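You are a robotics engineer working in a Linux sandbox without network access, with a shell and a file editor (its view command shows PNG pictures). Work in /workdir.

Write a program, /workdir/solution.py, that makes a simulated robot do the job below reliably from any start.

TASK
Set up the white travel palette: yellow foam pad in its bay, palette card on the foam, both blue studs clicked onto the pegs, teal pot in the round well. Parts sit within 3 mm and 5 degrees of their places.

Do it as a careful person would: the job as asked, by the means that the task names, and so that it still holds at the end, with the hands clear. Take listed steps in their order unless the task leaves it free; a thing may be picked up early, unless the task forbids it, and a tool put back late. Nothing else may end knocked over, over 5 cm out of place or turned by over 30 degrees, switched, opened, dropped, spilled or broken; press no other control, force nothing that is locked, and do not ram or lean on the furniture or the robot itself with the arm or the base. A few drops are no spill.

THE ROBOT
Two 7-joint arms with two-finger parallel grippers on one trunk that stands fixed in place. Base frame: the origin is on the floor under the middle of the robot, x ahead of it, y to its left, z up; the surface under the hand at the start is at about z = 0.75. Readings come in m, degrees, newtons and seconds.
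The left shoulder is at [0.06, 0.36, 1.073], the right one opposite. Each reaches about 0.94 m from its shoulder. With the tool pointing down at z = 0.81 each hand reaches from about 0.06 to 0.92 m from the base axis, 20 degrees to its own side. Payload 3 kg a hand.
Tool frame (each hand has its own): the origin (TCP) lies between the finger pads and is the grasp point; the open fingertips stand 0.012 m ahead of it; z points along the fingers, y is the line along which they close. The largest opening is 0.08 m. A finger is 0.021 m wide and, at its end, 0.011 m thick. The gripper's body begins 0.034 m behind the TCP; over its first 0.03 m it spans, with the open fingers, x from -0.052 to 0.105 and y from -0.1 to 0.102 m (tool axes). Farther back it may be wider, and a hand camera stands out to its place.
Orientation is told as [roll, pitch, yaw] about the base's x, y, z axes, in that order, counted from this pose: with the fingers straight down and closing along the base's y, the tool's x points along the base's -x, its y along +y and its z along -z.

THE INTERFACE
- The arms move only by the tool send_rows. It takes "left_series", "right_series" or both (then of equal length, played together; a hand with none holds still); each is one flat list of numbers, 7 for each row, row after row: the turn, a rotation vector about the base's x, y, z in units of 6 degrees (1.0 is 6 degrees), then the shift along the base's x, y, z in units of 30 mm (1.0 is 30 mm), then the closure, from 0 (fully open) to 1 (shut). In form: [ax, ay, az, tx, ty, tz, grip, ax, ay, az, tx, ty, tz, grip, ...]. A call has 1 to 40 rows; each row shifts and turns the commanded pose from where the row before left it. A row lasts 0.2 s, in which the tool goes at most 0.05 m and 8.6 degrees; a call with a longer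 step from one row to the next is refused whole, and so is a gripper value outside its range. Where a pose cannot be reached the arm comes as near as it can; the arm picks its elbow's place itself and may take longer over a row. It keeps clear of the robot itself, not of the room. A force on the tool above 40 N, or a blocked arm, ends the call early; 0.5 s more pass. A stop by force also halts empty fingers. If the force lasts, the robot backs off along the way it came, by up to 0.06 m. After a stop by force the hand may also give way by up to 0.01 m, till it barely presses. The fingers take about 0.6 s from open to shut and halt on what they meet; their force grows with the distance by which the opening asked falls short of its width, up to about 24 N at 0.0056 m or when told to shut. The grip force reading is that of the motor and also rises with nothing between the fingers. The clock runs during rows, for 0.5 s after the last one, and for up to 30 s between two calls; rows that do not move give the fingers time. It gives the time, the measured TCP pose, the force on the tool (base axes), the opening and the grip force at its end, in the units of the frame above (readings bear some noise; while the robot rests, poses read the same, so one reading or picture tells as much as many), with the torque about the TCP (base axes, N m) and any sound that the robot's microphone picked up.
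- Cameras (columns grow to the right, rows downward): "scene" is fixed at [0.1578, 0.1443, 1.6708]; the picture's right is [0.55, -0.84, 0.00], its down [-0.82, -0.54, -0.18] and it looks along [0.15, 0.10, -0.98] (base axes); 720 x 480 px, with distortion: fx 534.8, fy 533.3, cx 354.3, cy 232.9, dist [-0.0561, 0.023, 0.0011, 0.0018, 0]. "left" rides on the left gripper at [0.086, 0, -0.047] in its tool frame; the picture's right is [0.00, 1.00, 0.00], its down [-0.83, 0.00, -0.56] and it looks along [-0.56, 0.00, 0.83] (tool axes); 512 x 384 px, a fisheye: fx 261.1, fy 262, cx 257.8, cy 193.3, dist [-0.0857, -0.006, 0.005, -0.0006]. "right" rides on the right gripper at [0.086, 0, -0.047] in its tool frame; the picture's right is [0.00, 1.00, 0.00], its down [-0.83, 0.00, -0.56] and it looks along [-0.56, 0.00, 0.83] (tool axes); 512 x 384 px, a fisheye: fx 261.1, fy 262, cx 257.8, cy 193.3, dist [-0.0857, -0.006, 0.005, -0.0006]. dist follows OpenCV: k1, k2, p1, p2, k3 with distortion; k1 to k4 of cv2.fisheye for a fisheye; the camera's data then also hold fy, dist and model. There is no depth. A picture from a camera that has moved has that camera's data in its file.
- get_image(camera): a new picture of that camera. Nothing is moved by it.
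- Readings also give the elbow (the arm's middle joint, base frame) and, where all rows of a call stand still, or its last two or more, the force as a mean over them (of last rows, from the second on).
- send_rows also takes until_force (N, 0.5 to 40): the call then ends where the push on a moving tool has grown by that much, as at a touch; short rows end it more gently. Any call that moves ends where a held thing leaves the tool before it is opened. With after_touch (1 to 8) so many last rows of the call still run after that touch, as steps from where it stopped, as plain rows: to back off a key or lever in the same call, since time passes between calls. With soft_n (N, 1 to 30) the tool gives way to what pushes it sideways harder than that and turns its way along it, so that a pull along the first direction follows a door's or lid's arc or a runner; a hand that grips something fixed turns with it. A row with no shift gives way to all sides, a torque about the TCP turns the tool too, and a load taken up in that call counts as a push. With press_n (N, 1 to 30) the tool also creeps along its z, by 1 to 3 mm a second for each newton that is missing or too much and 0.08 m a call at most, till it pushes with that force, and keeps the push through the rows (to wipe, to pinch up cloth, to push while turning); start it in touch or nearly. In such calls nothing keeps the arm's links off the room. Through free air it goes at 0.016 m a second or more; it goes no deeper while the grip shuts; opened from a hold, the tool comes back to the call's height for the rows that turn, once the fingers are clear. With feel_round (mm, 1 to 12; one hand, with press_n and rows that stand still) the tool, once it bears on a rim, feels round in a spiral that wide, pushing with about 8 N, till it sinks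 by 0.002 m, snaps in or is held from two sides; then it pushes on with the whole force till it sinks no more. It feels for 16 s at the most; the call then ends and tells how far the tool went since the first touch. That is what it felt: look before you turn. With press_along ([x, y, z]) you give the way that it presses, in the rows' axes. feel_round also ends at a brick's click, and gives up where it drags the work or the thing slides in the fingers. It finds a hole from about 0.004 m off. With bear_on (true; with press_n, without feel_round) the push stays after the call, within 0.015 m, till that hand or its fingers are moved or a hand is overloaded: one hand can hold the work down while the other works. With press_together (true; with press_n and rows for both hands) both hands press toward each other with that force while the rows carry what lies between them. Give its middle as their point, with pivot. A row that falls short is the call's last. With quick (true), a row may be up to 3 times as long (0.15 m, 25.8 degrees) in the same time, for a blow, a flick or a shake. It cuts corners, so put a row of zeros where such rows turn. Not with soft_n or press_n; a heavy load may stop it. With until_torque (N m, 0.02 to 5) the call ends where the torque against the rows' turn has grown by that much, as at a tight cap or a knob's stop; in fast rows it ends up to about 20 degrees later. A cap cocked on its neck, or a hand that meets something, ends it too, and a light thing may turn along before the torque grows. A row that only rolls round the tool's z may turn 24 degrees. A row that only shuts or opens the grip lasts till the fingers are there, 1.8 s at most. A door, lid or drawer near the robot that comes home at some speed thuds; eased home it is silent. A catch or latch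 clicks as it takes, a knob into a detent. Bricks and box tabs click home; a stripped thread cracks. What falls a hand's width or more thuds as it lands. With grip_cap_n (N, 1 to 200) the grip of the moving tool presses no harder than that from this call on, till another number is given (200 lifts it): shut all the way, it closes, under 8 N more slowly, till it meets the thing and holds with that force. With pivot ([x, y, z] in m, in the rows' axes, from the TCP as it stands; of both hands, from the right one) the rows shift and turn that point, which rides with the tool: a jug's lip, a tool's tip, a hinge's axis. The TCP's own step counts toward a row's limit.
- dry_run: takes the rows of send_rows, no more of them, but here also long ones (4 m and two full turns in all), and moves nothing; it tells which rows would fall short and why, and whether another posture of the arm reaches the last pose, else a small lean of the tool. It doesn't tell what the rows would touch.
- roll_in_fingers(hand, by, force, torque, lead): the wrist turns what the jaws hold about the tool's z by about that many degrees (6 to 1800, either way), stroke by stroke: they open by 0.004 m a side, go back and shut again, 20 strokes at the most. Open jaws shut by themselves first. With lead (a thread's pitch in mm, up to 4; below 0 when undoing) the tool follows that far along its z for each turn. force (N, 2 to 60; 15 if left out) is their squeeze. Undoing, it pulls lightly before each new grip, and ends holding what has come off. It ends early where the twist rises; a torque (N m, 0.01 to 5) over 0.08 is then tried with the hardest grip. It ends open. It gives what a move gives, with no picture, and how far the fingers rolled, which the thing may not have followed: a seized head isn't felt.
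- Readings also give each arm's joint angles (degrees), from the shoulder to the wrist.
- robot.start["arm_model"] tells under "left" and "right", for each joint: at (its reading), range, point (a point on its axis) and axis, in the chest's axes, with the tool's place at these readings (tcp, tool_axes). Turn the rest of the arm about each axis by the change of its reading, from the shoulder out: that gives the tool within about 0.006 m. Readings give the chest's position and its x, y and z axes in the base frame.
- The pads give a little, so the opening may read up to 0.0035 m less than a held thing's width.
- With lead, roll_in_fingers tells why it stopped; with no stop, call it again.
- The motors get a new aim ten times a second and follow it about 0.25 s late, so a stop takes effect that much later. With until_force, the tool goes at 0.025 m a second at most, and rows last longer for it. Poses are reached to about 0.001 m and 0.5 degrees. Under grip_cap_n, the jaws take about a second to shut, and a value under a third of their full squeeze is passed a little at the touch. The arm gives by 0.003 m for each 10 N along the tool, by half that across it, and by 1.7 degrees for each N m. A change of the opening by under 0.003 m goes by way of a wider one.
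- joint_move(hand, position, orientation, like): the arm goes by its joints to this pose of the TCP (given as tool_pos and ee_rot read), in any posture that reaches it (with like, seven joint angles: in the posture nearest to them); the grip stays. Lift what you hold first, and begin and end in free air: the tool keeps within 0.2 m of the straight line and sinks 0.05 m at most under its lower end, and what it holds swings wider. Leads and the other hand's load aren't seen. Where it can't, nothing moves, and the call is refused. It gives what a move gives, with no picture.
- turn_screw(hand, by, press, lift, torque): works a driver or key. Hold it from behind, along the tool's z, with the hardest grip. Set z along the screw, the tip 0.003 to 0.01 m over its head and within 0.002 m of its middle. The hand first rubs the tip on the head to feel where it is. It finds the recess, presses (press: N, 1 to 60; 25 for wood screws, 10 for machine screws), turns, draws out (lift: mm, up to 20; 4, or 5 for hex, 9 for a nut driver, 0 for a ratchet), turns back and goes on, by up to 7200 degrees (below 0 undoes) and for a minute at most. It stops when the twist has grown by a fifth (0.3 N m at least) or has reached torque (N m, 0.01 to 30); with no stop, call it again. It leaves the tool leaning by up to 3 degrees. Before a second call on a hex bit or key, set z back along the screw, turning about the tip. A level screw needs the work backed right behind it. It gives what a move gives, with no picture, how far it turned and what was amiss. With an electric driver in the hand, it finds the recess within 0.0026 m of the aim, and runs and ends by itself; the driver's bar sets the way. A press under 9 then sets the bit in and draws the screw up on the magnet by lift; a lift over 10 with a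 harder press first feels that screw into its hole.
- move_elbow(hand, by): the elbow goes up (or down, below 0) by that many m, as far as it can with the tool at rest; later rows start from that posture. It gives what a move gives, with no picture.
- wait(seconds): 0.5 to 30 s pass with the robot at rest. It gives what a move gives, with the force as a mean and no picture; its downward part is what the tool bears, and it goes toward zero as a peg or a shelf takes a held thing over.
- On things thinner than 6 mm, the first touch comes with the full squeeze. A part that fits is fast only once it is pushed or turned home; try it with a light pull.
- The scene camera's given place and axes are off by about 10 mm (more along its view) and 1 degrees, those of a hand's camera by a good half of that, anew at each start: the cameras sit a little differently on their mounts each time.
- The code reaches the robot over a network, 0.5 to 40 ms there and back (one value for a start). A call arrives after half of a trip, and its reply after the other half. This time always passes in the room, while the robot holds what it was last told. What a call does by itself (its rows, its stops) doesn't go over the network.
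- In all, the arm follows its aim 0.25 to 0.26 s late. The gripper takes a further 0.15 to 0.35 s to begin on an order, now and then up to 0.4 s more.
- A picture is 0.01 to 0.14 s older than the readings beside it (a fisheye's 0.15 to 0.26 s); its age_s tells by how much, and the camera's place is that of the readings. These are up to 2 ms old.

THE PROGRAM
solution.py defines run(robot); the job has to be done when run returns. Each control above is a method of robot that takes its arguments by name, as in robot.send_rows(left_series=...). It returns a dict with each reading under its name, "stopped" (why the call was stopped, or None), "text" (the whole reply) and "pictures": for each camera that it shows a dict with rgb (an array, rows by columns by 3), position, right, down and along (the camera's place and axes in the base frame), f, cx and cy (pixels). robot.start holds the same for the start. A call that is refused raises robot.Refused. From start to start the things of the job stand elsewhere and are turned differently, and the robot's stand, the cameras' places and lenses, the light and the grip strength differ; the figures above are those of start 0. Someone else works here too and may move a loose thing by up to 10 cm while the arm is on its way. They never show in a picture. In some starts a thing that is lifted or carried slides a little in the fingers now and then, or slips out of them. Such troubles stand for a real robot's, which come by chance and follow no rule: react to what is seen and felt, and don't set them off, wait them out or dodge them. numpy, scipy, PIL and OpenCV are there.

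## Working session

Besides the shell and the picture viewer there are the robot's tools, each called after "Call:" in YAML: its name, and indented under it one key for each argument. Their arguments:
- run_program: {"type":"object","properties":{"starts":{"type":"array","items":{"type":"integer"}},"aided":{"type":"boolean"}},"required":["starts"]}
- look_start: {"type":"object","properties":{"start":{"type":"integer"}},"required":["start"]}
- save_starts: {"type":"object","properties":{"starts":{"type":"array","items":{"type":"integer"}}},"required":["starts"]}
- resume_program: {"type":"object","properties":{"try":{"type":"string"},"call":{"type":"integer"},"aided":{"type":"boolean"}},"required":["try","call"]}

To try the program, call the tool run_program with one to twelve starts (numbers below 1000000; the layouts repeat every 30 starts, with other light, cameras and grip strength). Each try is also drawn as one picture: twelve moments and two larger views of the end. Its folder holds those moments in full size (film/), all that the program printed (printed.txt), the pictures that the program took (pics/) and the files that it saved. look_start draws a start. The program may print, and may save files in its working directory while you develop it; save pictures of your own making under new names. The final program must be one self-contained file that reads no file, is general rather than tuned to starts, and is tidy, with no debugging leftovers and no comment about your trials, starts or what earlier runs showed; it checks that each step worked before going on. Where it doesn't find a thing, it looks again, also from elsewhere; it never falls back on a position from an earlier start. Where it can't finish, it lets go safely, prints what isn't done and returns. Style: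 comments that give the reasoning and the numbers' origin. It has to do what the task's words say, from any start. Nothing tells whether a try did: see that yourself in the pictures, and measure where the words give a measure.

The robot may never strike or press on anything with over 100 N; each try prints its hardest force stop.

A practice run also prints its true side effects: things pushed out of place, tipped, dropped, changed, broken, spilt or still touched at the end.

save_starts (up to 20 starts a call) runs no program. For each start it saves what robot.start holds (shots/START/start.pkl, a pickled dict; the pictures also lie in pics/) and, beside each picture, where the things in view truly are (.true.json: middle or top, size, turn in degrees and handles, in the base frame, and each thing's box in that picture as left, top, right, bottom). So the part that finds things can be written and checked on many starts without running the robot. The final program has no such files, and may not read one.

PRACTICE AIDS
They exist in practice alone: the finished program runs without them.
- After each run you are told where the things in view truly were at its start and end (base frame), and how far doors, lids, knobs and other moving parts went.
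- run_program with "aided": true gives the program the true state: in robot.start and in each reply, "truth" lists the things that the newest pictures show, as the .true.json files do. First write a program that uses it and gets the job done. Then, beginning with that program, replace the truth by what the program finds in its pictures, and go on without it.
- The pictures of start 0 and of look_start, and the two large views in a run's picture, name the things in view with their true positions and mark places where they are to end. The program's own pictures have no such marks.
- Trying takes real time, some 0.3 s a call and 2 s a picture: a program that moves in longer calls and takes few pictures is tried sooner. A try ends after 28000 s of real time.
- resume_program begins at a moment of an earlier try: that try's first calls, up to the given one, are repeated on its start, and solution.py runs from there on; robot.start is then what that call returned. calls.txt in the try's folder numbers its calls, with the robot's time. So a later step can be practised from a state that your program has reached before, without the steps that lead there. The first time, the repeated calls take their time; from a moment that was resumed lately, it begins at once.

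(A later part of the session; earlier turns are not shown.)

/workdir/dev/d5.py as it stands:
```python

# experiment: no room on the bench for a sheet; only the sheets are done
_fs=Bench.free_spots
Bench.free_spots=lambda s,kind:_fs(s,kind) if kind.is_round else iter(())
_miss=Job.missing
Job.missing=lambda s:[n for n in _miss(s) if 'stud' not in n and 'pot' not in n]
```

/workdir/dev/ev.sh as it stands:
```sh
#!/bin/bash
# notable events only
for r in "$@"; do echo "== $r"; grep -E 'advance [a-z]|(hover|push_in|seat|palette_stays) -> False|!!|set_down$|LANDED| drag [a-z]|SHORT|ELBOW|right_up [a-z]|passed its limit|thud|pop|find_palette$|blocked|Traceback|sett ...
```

Call:
run_program:
  starts: [1054,390,398,393,403,416,395,413]
  aided: true

```text
start 1054: the program ran to its end; ended at 266 s after 121 calls; force stops 0; side effects: none; picture: runs/040_start1054/film.png
truly, at the start (base frame, m): travel palette middle [0.363, 0.104, 0.761], turned -82.0 degrees; yellow foam pad middle [0.441, 0.434, 0.761], turned 42.0 degrees; palette card middle [0.484, 0.215, 0.75], turned 81.0 degrees; teal water pot middle [0.472, 0.102, 0.765], turned 9.0 degrees; blue press stud middle [0.373, 0.258, 0.757], turned -54.0 degrees; blue press stud middle [0.387, -0.054, 0.757], turned 170.0 degrees; pad rest middle [0.406, 0.348, 0.757], turned -94.0 degrees; model barrel middle [0.578, -0.062, 0.77], turned -90.0 degrees; palette lid middle [0.65, 0.315, 0.756], turned -89.0 degrees; model wall middle [0.675, -0.038, 0.77], turned -66.0 degrees; model crate middle [0.6, -0.135, 0.767], turned -78.0 degrees; model altar middle [0.615, 0.04, 0.766], turned -118.0 degrees; model tower middle [0.705, 0.055, 0.788], turned -90.0 degrees; work mat middle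 [0.645, -0.04, 0.751], turned -90.0 degrees; model pillar middle [0.71, -0.125, 0.779], turned -65.0 degrees; bottle cap middle [0.595, -0.315, 0.808], turned -82.0 degrees
truly, at the end (base frame, m): travel palette middle [0.363, 0.104, 0.761], turned -82.0 degrees; yellow foam pad middle [0.36, 0.126, 0.761], turned -82.0 degrees; palette card middle [0.359, 0.125, 0.764], turned 98.0 degrees; teal water pot middle [0.472, 0.102, 0.765], turned 9.0 degrees; blue press stud middle [0.387, -0.054, 0.757], turned 170.0 degrees; bottle cap middle [0.595, -0.315, 0.808], turned -82.0 degrees; model barrel middle [0.578, -0.062, 0.77], turned -90.0 degrees; light flesh paint bottle middle [0.595, -0.315, 0.784], turned -82.0 degrees; model crate middle [0.6, -0.135, 0.767], turned -78.0 degrees; model altar middle [0.615, 0.04, 0.766], turned -118.0 degrees; model wall middle [0.675, -0.038, 0.77], turned -66.0 degrees; work mat middle [0.645, -0.04, 0.751], turned -90.0 degrees; model tower middle [0.705, 0.055, 0.788], turned -90.0 degrees; model pillar middle [0.71, -0.125, 0.779], turned -65.0 degrees
pictures 36 robot s 266.2 real s 226

start 390: the program ran to its end; ended at 413 s after 161 calls; force stops 0; side effects: none; picture: runs/040_start390/film.png
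truly, at the start (base frame, m): travel palette middle [0.34, 0.151, 0.761], turned 95.0 degrees; yellow foam pad middle [0.295, 0.429, 0.761], turned -175.0 degrees; palette card middle [0.428, 0.476, 0.75], turned 0.0 degrees; teal water pot middle [0.47, 0.171, 0.766], turned -63.0 degrees; blue press stud middle [0.444, 0.341, 0.757], turned 100.0 degrees; blue press stud middle [0.425, 0.083, 0.757], turned 59.0 degrees; model barrel middle [0.506, 0.001, 0.77], turned -92.0 degrees; model altar middle [0.547, 0.102, 0.766], turned -120.0 degrees; model tower middle [0.637, 0.113, 0.788], turned -92.0 degrees; model wall middle [0.604, 0.022, 0.77], turned -68.0 degrees; work mat middle [0.574, 0.021, 0.751], turned -92.0 degrees; model crate middle [0.526, -0.073, 0.767], turned -80.0 degrees; pad rest middle [0.35, 0.37, 0.757], turned -89.0 degrees; model pillar middle [0.636, -0.067, 0.779], turned -67.0 degrees; palette lid middle [0.6, 0.365, 0.756], turned -89.0 degrees; round battlement middle [0.14, 0.628, 0.749], turned 0.0 degrees
truly, at the end (base frame, m): travel palette middle [0.34, 0.152, 0.761], turned 95.0 degrees; yellow foam pad middle [0.341, 0.129, 0.761], turned 95.0 degrees; palette card middle [0.342, 0.129, 0.764], turned -85.0 degrees; teal water pot middle [0.47, 0.171, 0.766], turned -63.0 degrees; blue press stud middle [0.444, 0.341, 0.757], turned 100.0 degrees; blue press stud middle [0.425, 0.083, 0.757], turned 59.0 degrees; pad rest middle [0.35, 0.371, 0.757], turned -89.0 degrees; model altar middle [0.547, 0.102, 0.766], turned -120.0 degrees; model barrel middle [0.506, 0.001, 0.77], turned -92.0 degrees; bottle cap middle [0.545, -0.265, 0.808], turned -82.0 degrees; work mat middle [0.574, 0.021, 0.751], turned -92.0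 degrees; model tower middle [0.637, 0.113, 0.788], turned -92.0 degrees; light flesh paint bottle middle [0.545, -0.265, 0.784], turned -82.0 degrees; model crate middle [0.526, -0.073, 0.767], turned -80.0 degrees; model wall middle [0.604, 0.022, 0.77], turned -68.0 degrees; palette lid middle [0.6, 0.365, 0.756], turned -89.0 degrees
truly, parts that move: top desk drawer unit drawer slides from 0 (shut) to 315 (open) mm: 0 at the start, 0 to 0 on the way, 0 at the end; second desk drawer unit drawer slides from 0 (shut) to 315 (open) mm: 0 at the start, 0 to 0 on the way, 0 at the end
pictures 50 robot s 413.1 real s 384

start 398: the program ran to its end; ended at 420 s after 195 calls; force stops 0; side effects: none; picture: runs/040_start398/film.png
truly, at the start (base frame, m): travel palette middle [0.624, 0.167, 0.761], turned -88.0 degrees; yellow foam pad middle [0.811, 0.372, 0.761], turned -85.0 degrees; palette card middle [0.736, 0.142, 0.75], turned -119.0 degrees; teal water pot middle [0.578, -0.03, 0.765], turned -168.0 degrees; blue press stud middle [0.54, 0.241, 0.757], turned -32.0 degrees; blue press stud middle [0.745, 0.263, 0.757], turned 160.0 degrees; pad rest middle [0.65, 0.342, 0.757], turned -90.0 degrees; round battlement middle [0.44, 0.578, 0.749], turned 0.0 degrees; model barrel middle [0.828, -0.062, 0.77], turned -90.0 degrees; blue capped turret middle [0.364, 0.64, 0.761], turned 0.0 degrees; short castle wall middle [0.442, 0.678, 0.761], turned 94.0 degrees; model crate middle [0.85, -0.135, 0.767], turned -78.0 degrees; model altar middle [0.865, 0.04, 0.766], turned -118.0 degrees; gate pier middle [0.368, 0.71, 0.767], turned 7.0 degrees
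truly, at the end (base frame, m): travel palette middle [0.623, 0.167, 0.761], turned -88.0 degrees; yellow foam pad middle [0.623, 0.189, 0.761], turned -88.0 degrees; palette card middle [0.623, 0.189, 0.764], turned -88.0 degrees; teal water pot middle [0.578, -0.03, 0.765], turned -168.0 degrees; blue press stud middle [0.54, 0.241, 0.757], turned -32.0 degrees; blue press stud middle [0.745, 0.263, 0.757], turned 160.0 degrees; pad rest middle [0.65, 0.342, 0.757], turned -90.0 degrees; model altar middle [0.865, 0.04, 0.766], turned -118.0 degrees; model barrel middle [0.828, -0.062, 0.77], turned -90.0 degrees; model tower middle [0.955, 0.055, 0.788], turned -90.0 degrees; work mat middle [0.895, -0.04, 0.751], turned -90.0 degrees; model wall middle [0.925, -0.038, 0.77], turned -66.0 degrees; palette lid middle [0.94, 0.315, 0.756], turned -83.0 degrees; model crate middle [0.85, -0.135, 0.767], turned -78.0 degrees
truly, parts that move: top desk drawer unit drawer slides from 0 (shut) to 315 (open) mm: 0 at the start, 0 to 0 on the way, 0 at the end; second desk drawer unit drawer slides from 0 (shut) to 315 (open) mm: 0 at the start, 0 to 0 on the way, 0 at the end
pictures 54 robot s 419.5 real s 340

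start 393: the program ran to its end; ended at 436 s after 204 calls; force stops 0; side effects: none; picture: runs/040_start393/film.png
truly, at the start (base frame, m): travel palette middle [0.65, 0.108, 0.761], turned -85.0 degrees; yellow foam pad middle [0.872, 0.176, 0.764], turned -79.0 degrees; palette card middle [0.846, 0.202, 0.758], turned -151.0 degrees; teal water pot middle [0.786, 0.031, 0.765], turned 33.0 degrees; blue press stud middle [0.807, 0.304, 0.757], turned 50.0 degrees; blue press stud middle [0.743, 0.187, 0.757], turned 2.0 degrees; round battlement middle [0.49, 0.578, 0.749], turned 0.0 degrees; pad rest middle [0.7, 0.342, 0.757], turned -90.0 degrees; blue capped turret middle [0.414, 0.64, 0.761], turned 0.0 degrees; short castle wall middle [0.492, 0.678, 0.761], turned 94.0 degrees
truly, at the end (base frame, m): travel palette middle [0.643, 0.108, 0.761], turned -88.0 degrees; yellow foam pad middle [0.642, 0.131, 0.761], turned -88.0 degrees; palette card middle [0.642, 0.129, 0.764], turned 92.0 degrees; teal water pot middle [0.786, 0.031, 0.765], turned 33.0 degrees; blue press stud middle [0.807, 0.304, 0.757], turned 50.0 degrees; blue press stud middle [0.743, 0.187, 0.757], turned 2.0 degrees; pad rest middle [0.7, 0.342, 0.757], turned -90.0 degrees; model altar middle [0.915, 0.04, 0.766], turned -118.0 degrees; model barrel middle [0.878, -0.062, 0.77], turned -90.0 degrees; work mat middle [0.945, -0.04, 0.751], turned -90.0 degrees; model tower middle [1.005, 0.055, 0.788], turned -90.0 degrees; model crate middle [0.9, -0.135, 0.767], turned -78.0 degrees; model wall middle [0.975, -0.038, 0.77], turned -66.0 degrees; palette lid middle [0.977, 0.312, 0.756], turned -84.0 degrees
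truly, parts that move: top desk drawer unit drawer slides from 0 (shut) to 315 (open) mm: 0 at the start, 0 to 0 on the way, 0 at the end; second desk drawer unit drawer slides from 0 (shut) to 315 (open) mm: 0 at the start, 0 to 0 on the way, 0 at the end
pictures 62 robot s 435.6 real s 379

start 403: the program ran to its end; ended at 532 s after 225 calls; force stops 0; side effects: none; picture: runs/040_start403/film.png
truly, at the start (base frame, m): travel palette middle [0.656, 0.145, 0.761], turned -90.0 degrees; yellow foam pad middle [0.776, 0.279, 0.761], turned -107.0 degrees; palette card middle [0.841, 0.141, 0.759], turned 2.0 degrees; teal water pot middle [0.601, 0.31, 0.765], turned -155.0 degrees; blue press stud middle [0.572, 0.062, 0.757], turned 124.0 degrees; blue press stud middle [0.731, -0.025, 0.757], turned 63.0 degrees; pad rest middle [0.7, 0.342, 0.757], turned -90.0 degrees; round battlement middle [0.49, 0.578, 0.749], turned 0.0 degrees; blue capped turret middle [0.414, 0.64, 0.761], turned 0.0 degrees; short castle wall middle [0.492, 0.678, 0.761], turned 94.0 degrees
truly, at the end (base frame, m): travel palette middle [0.656, 0.145, 0.761], turned -90.0 degrees; yellow foam pad middle [0.656, 0.167, 0.761], turned -90.0 degrees; palette card middle [0.656, 0.165, 0.764], turned -90.0 degrees; teal water pot middle [0.601, 0.31, 0.765], turned -155.0 degrees; blue press stud middle [0.572, 0.062, 0.757], turned 124.0 degrees; blue press stud middle [0.731, -0.025, 0.757], turned 63.0 degrees; pad rest middle [0.7, 0.342, 0.757], turned -90.0 degrees; model altar middle [0.917, 0.03, 0.766], turned -116.0 degrees; model barrel middle [0.882, -0.072, 0.77], turned -89.0 degrees; model tower middle [1.006, 0.048, 0.788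], turned -88.0 degrees; palette lid middle [0.953, 0.306, 0.756], turned -88.0 degrees; work mat middle [0.949, -0.049, 0.751], turned -88.0 degrees; model wall middle [0.979, -0.045, 0.77], turned -64.0 degrees; model crate middle [0.906, -0.144, 0.767], turned -77.0 degrees
truly, parts that move: top desk drawer unit drawer slides from 0 (shut) to 315 (open) mm: 0 at the start, 0 to 0 on the way, 0 at the end; second desk drawer unit drawer slides from 0 (shut) to 315 (open) mm: 0 at the start, 0 to 0 on the way, 0 at the end
pictures 70 robot s 531.9 real s 441

start 416: the program ran to its end; ended at 623 s after 223 calls; force stops 1, the hardest at 40 N; side effects: none; picture: runs/040_start416/film.png
truly, at the start (base frame, m): travel palette middle [0.634, 0.202, 0.761], turned -92.0 degrees; yellow foam pad middle [0.637, 0.434, 0.766], turned -125.0 degrees; palette card middle [0.847, 0.22, 0.758], turned -7.0 degrees; teal water pot middle [0.705, 0.013, 0.765], turned 3.0 degrees; blue press stud middle [0.748, 0.26, 0.757], turned 15.0 degrees; blue press stud middle [0.821, 0.357, 0.757], turned -158.0 degrees; pad rest middle [0.7, 0.392, 0.757], turned -90.0 degrees; round battlement middle [0.49, 0.628, 0.749], turned 0.0 degrees; blue capped turret middle [0.414, 0.69, 0.761], turned 0.0 degrees
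truly, at the end (base frame, m): travel palette middle [0.634, 0.202, 0.761], turned -92.0 degrees; yellow foam pad middle [0.635, 0.224, 0.761], turned -92.0 degrees; palette card middle [0.634, 0.224, 0.764], turned -91.0 degrees; teal water pot middle [0.705, 0.013, 0.765], turned 3.0 degrees; blue press stud middle [0.748, 0.26, 0.757], turned 15.0 degrees; blue press stud middle [0.821, 0.357, 0.757], turned -158.0 degrees; pad rest middle [0.701, 0.391, 0.757], turned -90.0 degrees; model altar middle [0.915, 0.09, 0.766], turned -118.0 degrees; model barrel middle [0.878, -0.012, 0.77], turned -90.0 degrees; model tower middle [1.005, 0.105, 0.788], turned -90.0 degrees; work mat middle [0.945, 0.01, 0.751], turned -90.0 degrees; model wall middle [0.975, 0.012, 0.77], turned -66.0 degrees; model crate middle [0.9, -0.085, 0.767], turned -78.0 degrees; palette lid middle [1.0, 0.363, 0.756], turned -96.0 degrees
truly, parts that move: top desk drawer unit drawer slides from 0 (shut) to 315 (open) mm: 0 at the start, 0 to 0 on the way, 0 at the end; second desk drawer unit drawer slides from 0 (shut) to 315 (open) mm: 0 at the start, 0 to 0 on the way, 0 at the end
pictures 75 robot s 623.5 real s 581

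start 395: the program ran to its end; ended at 281 s after 133 calls; force stops 0; side effects: none; picture: runs/040_start395/film.png
truly, at the start (base frame, m): travel palette middle [0.62, 0.176, 0.761], turned -90.0 degrees; yellow foam pad middle [0.597, 0.431, 0.753], turned -174.0 degrees; palette card middle [0.787, 0.368, 0.757], turned -112.0 degrees; teal water pot middle [0.679, -0.068, 0.765], turned -32.0 degrees; blue press stud middle [0.727, 0.249, 0.757], turned 44.0 degrees; blue press stud middle [0.77, 0.15, 0.757], turned 169.0 degrees; round battlement middle [0.44, 0.578, 0.749], turned 0.0 degrees; short castle wall middle [0.442, 0.678, 0.761], turned 94.0 degrees; blue capped turret middle [0.364, 0.64, 0.761], turned 0.0 degrees; pad rest middle [0.65, 0.342, 0.757], turned -90.0 degrees; gate pier middle [0.368, 0.71, 0.767], turned 7.0 degrees; model barrel middle [0.828, -0.062, 0.77], turned -90.0 degrees; castle base middle [0.19, 0.645, 0.752], turned 0.0 degrees; model altar middle [0.865, 0.04, 0.766], turned -118.0 degrees
truly, at the end (base frame, m): travel palette middle [0.555, 0.127, 0.761], turned -94.0 degrees; yellow foam pad middle [0.556, 0.148, 0.761], turned 86.0 degrees; palette card middle [0.556, 0.15, 0.764], turned -94.0 degrees; teal water pot middle [0.679, -0.068, 0.765], turned -32.0 degrees; blue press stud middle [0.727, 0.249, 0.757], turned 44.0 degrees; blue press stud middle [0.77, 0.15, 0.757], turned 169.0 degrees; pad rest middle [0.65, 0.342, 0.757], turned -90.0 degrees; model altar middle [0.865, 0.04, 0.766], turned -118.0 degrees; model barrel middle [0.828, -0.062, 0.77], turned -90.0 degrees; work mat middle [0.895, -0.04, 0.751], turned -90.0 degrees; model crate middle [0.85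, -0.135, 0.767], turned -78.0 degrees; model tower middle [0.955, 0.055, 0.788], turned -90.0 degrees; model wall middle [0.925, -0.038, 0.77], turned -66.0 degrees
truly, parts that move: top desk drawer unit drawer slides from 0 (shut) to 315 (open) mm: 0 at the start, 0 to 0 on the way, 0 at the end; second desk drawer unit drawer slides from 0 (shut) to 315 (open) mm: 0 at the start, 0 to 0 on the way, 0 at the end
pictures 42 robot s 280.8 real s 219

start 413: the program ran to its end; ended at 234 s after 114 calls; force stops 0; side effects: none; picture: runs/040_start413/film.png
truly, at the start (base frame, m): travel palette middle [0.481, 0.283, 0.761], turned -92.0 degrees; yellow foam pad middle [0.701, 0.488, 0.763], turned 152.0 degrees; palette card middle [0.692, 0.324, 0.758], turned -74.0 degrees; teal water pot middle [0.496, 0.073, 0.765], turned 161.0 degrees; blue press stud middle [0.627, 0.199, 0.757], turned 83.0 degrees; blue press stud middle [0.516, 0.548, 0.757], turned 169.0 degrees; model crate middle [0.75, -0.035, 0.767], turned -78.0 degrees; model barrel middle [0.728, 0.038, 0.77], turned -90.0 degrees; bottle cap middle [0.745, -0.215, 0.808], turned -82.0 degrees; model pillar middle [0.86, -0.025, 0.779], turned -65.0 degrees; model wall middle [0.825, 0.062, 0.77], turned -66.0 degrees; light flesh paint bottle middle [0.745, -0.215, 0.784], turned -82.0 degrees; work mat middle [0.795, 0.06, 0.751], turned -90.0 degrees; model altar middle [0.765, 0.14, 0.766], turned -118.0 degrees; pad rest middle [0.55, 0.442, 0.757], turned -90.0 degrees; round battlement middle [0.34, 0.678, 0.749], turned 0.0 degrees
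truly, at the end (base frame, m): travel palette middle [0.481, 0.283, 0.761], turned -92.0 degrees; yellow foam pad middle [0.481, 0.305, 0.761], turned 88.0 degrees; palette card middle [0.482, 0.305, 0.764], turned -92.0 degrees; teal water pot middle [0.496, 0.073, 0.765], turned 161.0 degrees; blue press stud middle [0.627, 0.199, 0.757], turned 83.0 degrees; blue press stud middle [0.516, 0.548, 0.757], turned 169.0 degrees; pad rest middle [0.55, 0.442, 0.757], turned -90.0 degrees; model altar middle [0.765, 0.14, 0.766], turned -118.0 degrees; model barrel middle [0.728, 0.038, 0.77], turned -90.0 degrees; palette lid middle [0.817, 0.418, 0.756], turned -90.0 degrees; model tower middle [0.855, 0.155, 0.788], turned -90.0 degrees; work mat middle [0.795, 0.06, 0.751], turned -90.0 degrees; model wall middle [0.825, 0.062, 0.77], turned -66.0 degrees
truly, parts that move: top desk drawer unit drawer slides from 0 (shut) to 315 (open) mm: 0 at the start, 0 to 0 on the way, 0 at the end; second desk drawer unit drawer slides from 0 (shut) to 315 (open) mm: 0 at the start, 0 to 0 on the way, 0 at the end
pictures 30 robot s 234.4 real s 196
```

```bash
cd /workdir; W=700 dev/ev.sh $(ls runs | grep ^040); grep -h LEANT runs/040_*/log.txt; grep -h 'likeness ->' runs/040_*/log.txt | sed -E 's/ +/ /g; s/p-?0.0 r-?0.0//' | cut -c1-100
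```

```text
== 040_start1054
find_palette 79:foam ELBOW 128.6 171:card SLIP settle False [360 125.2 778 ] [0.4 -0.1 0.2] [0.07 0.21 0.02 !lay_in 

== 040_start390
find_palette 85:foam ready_to_seat- !set_down 195:foam settle False [343.4 128.8 777.6] [-0.3 -0.2 0.3] [-0.08 -0.2 !pick 325:card 

== 040_start393
find_palette 97:foam settle False [643.8 173.5 780.8] [-0 -0.7 2.2] [-0.13 -0.12 157:foam SLIP !pick 273:card palette_stays- hover- palette_stays- !set_down 367:card 

== 040_start395
find_palette find_palette 128:foam 208:card 

== 040_start398
find_palette 79:foam ready_to_seat- !set_down 166:foam settle False [624.8 154.9 778.4] [1 -0.8 0 ] [0.26 0.11 -0.0 254:foam 345:card 

== 040_start403
find_palette 77:foam ready_to_seat- !set_down 183:foam settle False [655.5 138.5 776.7] [-0.4 0.6 0.2] [0 -0.2 -0.2 273:card !pick 357:card !advance 448:card 

== 040_start413
find_palette 80:foam 166:card 

== 040_start416
find_palette 78:foam !pick 179:foam !pick 287:foam ready_to_seat- !set_down * stopped in row 1 (left hand): the force on the tool passed 421:foam !pick 550:card 

[ 5.9] likeness -> palette[360.1 102. 756.2] y97.8  m1.00 ERR[-2.9 -2. 2.5] -0.2
[ 10.5] likeness -> palette[358.5 104.5 754.6] y98.0  m1.00 ERR[-4.5 0.5 0.9] -0.0
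[ 11.2] likeness -> palette[336.8 157.8 745.5] y94.9  m1.00 ERR[-3.2 6.8 -8.2] -0.1
[ 15.6] likeness -> palette[341.9 158.2 743.6] y94.8  m1.00 ERR[ 1.9 7.2 -10.2] -0.2
[ 5.5] likeness -> palette[649.1 104.6 742.5] y94.6  m0.69 ERR[ -0.9 -3.4 -11.2] -0.4
[ 9.8] likeness -> palette[651.5 105.1 744.1] y94.4  m1.00 ERR[ 1.5 -2.9 -9.6] -0.6
[ 6.5] likeness -> palette[619.3 179.2 750.8] y89.7  m0.96 ERR[-0.7 3.2 -2.9] -0.3
[ 10.6] likeness -> palette[620.9 179.2 749.6] y89.6  m1.00 ERR[ 0.9 3.2 -4.1] -0.4
[ 55.1] likeness -> palette[555.7 128.8 744.5] y86.3  m1.00 ERR[ 0.7 1.8 -9.3] 0.3
[ 59.6] likeness -> palette[556.9 129.5 747.7] y86.2  m1.00 ERR[ 1.9 2.5 -6.1] 0.2
[ 5.5] likeness -> palette[628.3 159.1 737.7] y91.9  m0.97 ERR[ 4.3 -7.9 -16. ] -0.1
[ 9.7] likeness -> palette[623. 160.8 747. ] y91.8  m1.00 ERR[-1. -6.2 -6.7] -0.2
[ 4.9] likeness -> palette[660.4 135.8 737.5] y89.8  m0.92 ERR[ 4.4 -9.2 -16.3] -0.2
[ 9.1] likeness -> palette[655.3 138.9 745.7] y89.5  m1.00 ERR[-0.7 -6.1 -8.1] -0.5
[ 6.9] likeness -> palette[480.8 285.1 756.6] y88.6  m1.00 ERR[-0.2 2.1 2.9] 0.6
[ 11.1] likeness -> palette[483. 284.8 752.5] y88.5  m1.00 ERR[ 2. 1.8 -1.3] 0.5
[ 6.0] likeness -> palette[628.1 192.2 746.7] y87.0  m0.80 ERR[-5.9 -9.8 -7.1] -1.0
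[ 10.2] likeness -> palette[625.9 194.9 746.9] y87.9  m1.00 ERR[-8.1 -7.1 -6.8] -0.1
```

```bash
cd /workdir && ls && ls dev src && wc -l src/*.py
```

```text
__pycache__
dev
pics
runs
shots
solution.py
src
start0
dev:
a1.py
a2.py
a3.py
a4.py
a5.py
a6.py
a7.py
a8.py
a9.py
across.py
build.sh
c1.py
cal4.npy
cardgrips.py
chk.py
d1.py
d2.py
d3.py
d4.py
d5.py
drops.txt
e1.py
e2.py
e3.py
e4.py
e5.py
e6.py
e7.py
ed.py
edit1.py
edit2.py
edit3.py
edit4.py
edit5.py
edit6.py
ev.sh
geo0.py
h1.py
h10.py
h11.py
h12.py
h13.py
h14.py
h15.py
h2.py
h3.py
h4.py
h5.py
h6.py
h7.py
h8.py
h9.py
judge.py
lg.sh
lib0.py
lib1.py
log.py
m0.png
m1.png
m2.png
m3.png
m4.png
mont.py
off.py
p1.py
p2.py
p3.py
p4.py
p5.py
p6.py
p7.py
p8.py
p9.py
pics.py
q1.py
q2.py
q3.py
r1.py
r2.py
r3.py
r4.py
r5.py
r6.py
r7.py
r8.py
s1.py
s2.py
s3.py
s4.py
s5.py
sheet.py
slides.py
smoke.py
src_016
src_019
src_026
src_027
src_029
src_030
src_031
src_033
src_037
strip.py
survey.py
t1.py
t2.py
t3.py
t4.py
t5.py
t6.py
u1.py
u2.py
u3.py
u4.py
u5.py
v.png
x1.py
x10.py
x11.py
x2.py
x3.py
x4.py
x5.py
x6.py
x9.py
y1.py
y2.py
y3.py

src:
10_base.py
20_sight.py
30_bench.py
40_grip.py
50_job.py
  262 src/10_base.py
  498 src/20_sight.py
  432 src/30_bench.py
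  163 src/40_grip.py
  350 src/50_job.py
 1705 total
```

```bash
cd /workdir && cat src/10_base.py
```

```text
"""Set up the travel palette: foam pad, card, both studs and the pot, in that order.

The left arm does all of it, guided by its own camera. The seats leave about 1 mm of play, far
less than the cameras' given places are good for, so the camera is first calibrated on the
palette's outline and the bench's height is felt. Things are then found by colour and placed
exactly by fitting their outlines to several pictures at once.

Each round looks at the next part from close by, pinches it where the fingers have room, sees how
it sits in them, carries it low and seats it. Then the palette is looked at and felt, and only
what is found seated counts as done. So a slip, a drop or a shoved thing just means another round.

Lengths are in m and angles in degrees, unless marked; poses are in the robot's base frame.
"""
from itertools import islice, product

import cv2
import numpy as np
from scipy.ndimage import gaussian_filter1d
from scipy.spatial import ConvexHull
from scipy.spatial.transform import Rotation as Rot

MM = 0.001
UP = np.array([0.0, 0.0, 1.0])
FLAT = np.array([1.0, 1.0, 0.0])
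DOWN = np.diag([-1.0, 1.0, -1.0])       # tool axes at roll = pitch = yaw = 0

# The robot, from its description.
BENCH = 0.75                            # nominal height of the bench top
SHOULDER = np.array([0.06, 0.36, 1.073])
TIP = 12 * MM                           # fingertips ahead of the TCP
FINGER = 21 * MM                        # a finger's width
OPEN = 80 * MM
EYE = np.array([0.086, 0.0, -0.047])    # hand camera in the tool frame
EYE_AXES = np.array([[0, 1, 0], [-0.827, 0, -0.562], [-0.562, 0, 0.827]]).T
# By the arm model the elbow is straight at a stretch (see below) of 0.719 m and fully bent at
# 0.213 m. To come nearer still, down to 0.18 m, the arm swings it aside toward the trunk.
BENT, SWUNG = 0.216, 0.185
CRUISE = BENCH + 0.092                  # TCP height at which the tips clear all in the work area


# ---------------------------------------------------------------- geometry

def unit(v):
    return v / np.maximum(np.linalg.norm(v, axis=-1, keepdims=True), 1e-12)


def turn(axis, degrees):
    return Rot.from_rotvec(np.radians(degrees) * np.asarray(axis, float)).as_matrix()


def along(degrees):
    return np.array([np.cos(np.radians(degrees)), np.sin(np.radians(degrees)), 0.0])


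def bearing(v):
    return np.degrees(np.arctan2(v[1], v[0]))


def wrap(degrees, period=360.0):
    return (degrees + period / 2) % period - period / 2


def radius(p):
    """Level distance from the shoulder."""
    return np.linalg.norm((p - SHOULDER) * FLAT, axis=-1)


def slope(v):
    """Angle between a direction and the vertical."""
    return np.degrees(np.arccos(np.clip(abs(v[2]), 0, 1)))


def upright(yaw):
    """Tool axes with the fingers straight down; the camera looks toward `yaw`."""
    return turn(UP, yaw) @ DOWN


def leaning(p, R, degrees):
    """R tipped so that the fingers point away from the shoulder, which adds reach at p."""
    return turn(np.cross(unit((p - SHOULDER) * FLAT), UP), degrees) @ R


def yaw_and_lean(p, R):
    """Split tool axes into a yaw and a lean (rotation vector).

    The last joint reads yaw minus the arm's bearing and runs from -209 to 119 degrees,
    so the yaw is unwrapped about the middle of that range."""
    axis = np.cross(UP, -R[:, 2])
    lean = unit(axis) * np.arctan2(np.linalg.norm(axis), -R[2, 2])
    yaw = bearing((Rot.from_rotvec(-lean).as_matrix() @ R @ DOWN)[:, 0])
    middle = bearing(p - SHOULDER) - 45
    return middle + wrap(yaw - middle), lean


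def stretch(p, R):
    """Distance from the shoulder to the wrist, which by the arm model lies 0.21 m behind
    the TCP and 0.088 m off the tool's axis."""
    w = p - 0.2104 * R[:, 2] - SHOULDER
    axial = w @ R[:, 2]
    return np.hypot(axial, np.linalg.norm(w - axial * R[:, 2]) - 0.088)


def twist(p, R):
    """About what the last joint reads at this pose."""
    return yaw_and_lean(p, R)[0] - bearing(p - SHOULDER)


def reachable(p, R, near=BENT, far=0.706):
    return near < stretch(p, R) < far and -200 < twist(p, R) < 110


def held_off(p, R, least):
    """The pose, shifted away from the shoulder if its stretch is less than that."""
    for _ in range(3):
        p = p + max(least - stretch(p, R), 0) * unit((p - SHOULDER) * FLAT)
    return p, R


# ---------------------------------------------------------------- the arm

class Arm:
    """The left arm. Rows count from the commanded pose, which is tracked here as the aim."""

    def __init__(self, robot):
        self.robot = robot
        self.closure = 0.0
        self.held = None                # the part in the fingers, in the tool frame
        self.popped = False             # a stud was heard to come off its peg
        self.read(robot.start)
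        self.aim_p, self.aim_R = self.p, self.R

    def read(self, reply):
        self.p = np.array(reply["left_tool_pos"])
        self.R = Rot.from_euler("xyz", reply["left_ee_rot"], degrees=True).as_matrix() @ DOWN
        self.width = reply["left_grip_width"]
        self.swing = reply["left_joint angles"][2]      # of the elbow, out of the arm's upright plane
        self.stopped = reply["stopped"]
        self.heard = str(reply.get("heard"))
        self.popped |= "pop" in self.heard

    def play(self, poses, **options):
        """Run through absolute poses, one row each. False if the robot stopped on the way."""
        for first in range(0, len(poses), 40):
            rows, lag = [], self.aim_p - self.p
            for p, R in poses[first:first + 40]:
                rotation = Rot.from_matrix(R @ self.aim_R.T).as_rotvec(degrees=True)
                rows += [*rotation / 6, *(p - self.aim_p) / 0.03, self.closure]
                self.aim_p, self.aim_R = p, R
            reply = self.robot.send_rows(left_series=[float(v) for v in rows], **options)
            self.read(reply)
            fell_short = "out of reach" in reply["text"] or np.linalg.norm(self.aim_p - self.p) > 12 * MM
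            if self.stopped or fell_short:
                # After a stop or a row out of reach the robot aims at where the tool got.
                self.aim_p, self.aim_R = self.p + lag * FLAT * (np.linalg.norm(lag) < 3 * MM), self.R
                return False
        return True

    def path(self, p, R, step, start=None):
        """Poses to the goal, eased in and out. They curve round the shoulder, where a straight
        line could leave the arm's reach, and turn the way the last joint allows."""
        ends = []
        for q, axes in (start or (self.aim_p, self.aim_R), (p, R)):
            yaw, lean = yaw_and_lean(q, axes)
            polar = radius(q), bearing(q - SHOULDER), q[2] - SHOULDER[2]
            ends.append(np.r_[polar, yaw, lean, min(stretch(q, axes), BENT)])
        change = ends[1] - ends[0]
        length = np.linalg.norm(change[:3] * [1, np.radians(max(ends[0][0], ends[1][0])), 1])
        angle = abs(change[3]) + np.degrees(np.linalg.norm(change[4:7]))
        # A row may turn 8.6 degrees. The first and the last row are half steps.
        steps = np.r_[0.5, np.ones(int(max(length / step, angle / 8.3))), 0.5] if length + angle * MM > 2 * MM else [1]
        states = ends[0] + np.outer(np.cumsum(steps) / np.sum(steps), change)
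        return [held_off(SHOULDER + r * along(around) + z * UP, Rot.from_rotvec(lean).as_matrix() @ upright(yaw), least)
                for r, around, z, yaw, *lean, least in states]

    def move(self, p, R=None, step=0.04, **options):
        return self.play(self.path(p, self.aim_R if R is None else R, step), **options)

    def route(self, stops, step):
        """Poses from the present aim through all the stops."""
        poses = [(self.aim_p, self.aim_R)]
        for stop in stops:
            poses += self.path(*stop, step, start=poses[-1])
        return poses[1:]

    def travel(self, p, R, height=CRUISE, step=0.04, via=()):
        """Up to a safe height, across and down. Rising bends the elbow further, so near the shoulder
        the way goes outward as well. A second of still rows follows: the arm is 0.25 s late and
        sways on by up to 1 mm, and a picture is as much as 0.26 s older than the pose read with it."""
        stops = [held_off(q * FLAT + height * UP, axes, BENT)
                 for q, axes in [(self.aim_p, self.aim_R), *via, (p, R)] if q[2] < height]
        poses = self.route(stops + [(p, R)], step)
        return self.play(poses + 5 * poses[-1:])

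    def rise(self, height, step=0.04):
        least = min(stretch(self.aim_p, self.aim_R), BENT)
        return self.move(*held_off(self.aim_p + height * UP, self.aim_R, least), step)

    def reset_elbow(self):
        """An elbow that has swung aside stays there, and then meets the trunk. In free air,
        a move by the joints sets it upright again."""
        if abs(self.swing) > 60:
            around = bearing(self.p - SHOULDER)
            p = SHOULDER + 0.42 * along(around) - 0.1 * UP
            self.travel(p, self.aim_R)
            self.read(self.robot.joint_move(hand="left", position=p.tolist(), orientation=[0.0, 0.0, around - 45],
                                            like=[-around, -10.0, 0.0, 150.0, 0.0, 45.0, -45.0]))
            self.aim_p, self.aim_R = self.p, self.R

    def settle(self, p, R, within=0.5 * MM):
        """Correct the pose by the readings; False if something is in the way. Even the least
        move scatters by 0.5 mm, so this takes several goes, and the demand eases with each."""
        for attempt in range(12):
            miss = p - self.p
            askew = Rot.from_matrix(R @ self.R.T).as_rotvec()
            ease = 1 + attempt / 15
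            if np.linalg.norm(miss * [1, 1, 0.6]) < within * ease and np.linalg.norm(askew) < np.radians(0.3) * ease:
                break
            righted = Rot.from_rotvec(0.8 * askew).as_matrix() @ self.aim_R
            if not self.move(self.aim_p + 0.75 * miss, righted, until_force=4):
                return False
        return np.linalg.norm(p - self.p) < 2 * MM

    def touch(self, shift, force=3.0, step=2 * MM):
        """Shift slowly till something pushes back with that force; True if it did."""
        count = int(np.ceil(np.linalg.norm(shift) / step))
        poses = [(self.aim_p + shift * k / count, self.aim_R) for k in range(1, count + 1)]
        return not self.play(poses, until_force=force)

    def jaws(self, width, **options):
        """False if a tip caught on something and tripped the force stop."""
        self.closure = float(np.clip(1 - width / OPEN, 0, 1))
        return self.play([(self.aim_p, self.aim_R)] * 2, **options)


def park_right_arm(robot):
    """One arm does the job; the other waits in front of its own shoulder, out of the way."""
    shift = np.array([0.38, -0.46, 1.05]) - robot.start["right_tool_pos"]
    count = int(np.linalg.norm(shift) / 0.04) + 1
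    robot.send_rows(right_series=[0.0, 0.0, 0.0, *map(float, shift / count / 0.03), 0.0] * count)


def viewpoint(target, yaw, distance, slant=23.0):
    """A tool pose from which the camera sees the target from about that distance, looking
    toward `yaw` at `slant` from the vertical. Where that is out of reach, the tool leans,
    shifts or rises as little as will do. None if nothing does."""
    outward = unit((target - SHOULDER) * FLAT)
    wish = target + distance * (np.cos(np.radians(slant)) * UP - np.sin(np.radians(slant)) * along(yaw))
    options = [(abs(lean) / 12 + abs(shift) / 0.02 + rise / 0.02, lean, shift, rise)
               for lean in (0, 10, 20, 30, -10, -20)
               for shift in (0, -0.02, -0.04, -0.06, -0.09, -0.12, -0.16, 0.02, 0.04, 0.07, 0.1)
               for rise in (0, 0.02, 0.05, 0.09)]
    for _, lean, shift, rise in sorted(options):
        R = leaning(target, upright(yaw), lean)
        eye = wish + shift * outward + rise * UP
        p = eye - R @ EYE
        x, y, z = (target - eye) @ R @ EYE_AXES
        # The picture's top edge is 44 degrees off its axis, the fingers begin 17 below it.
        in_sight = -21 < np.degrees(np.arctan2(y, z)) < 6 and abs(np.degrees(np.arctan2(x, z))) < 30
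        if in_sight and p[2] > CRUISE - 0.02 + abs(lean) * 0.0008 and reachable(p, R, 0.235, 0.70):
            return p, R
    return None
```

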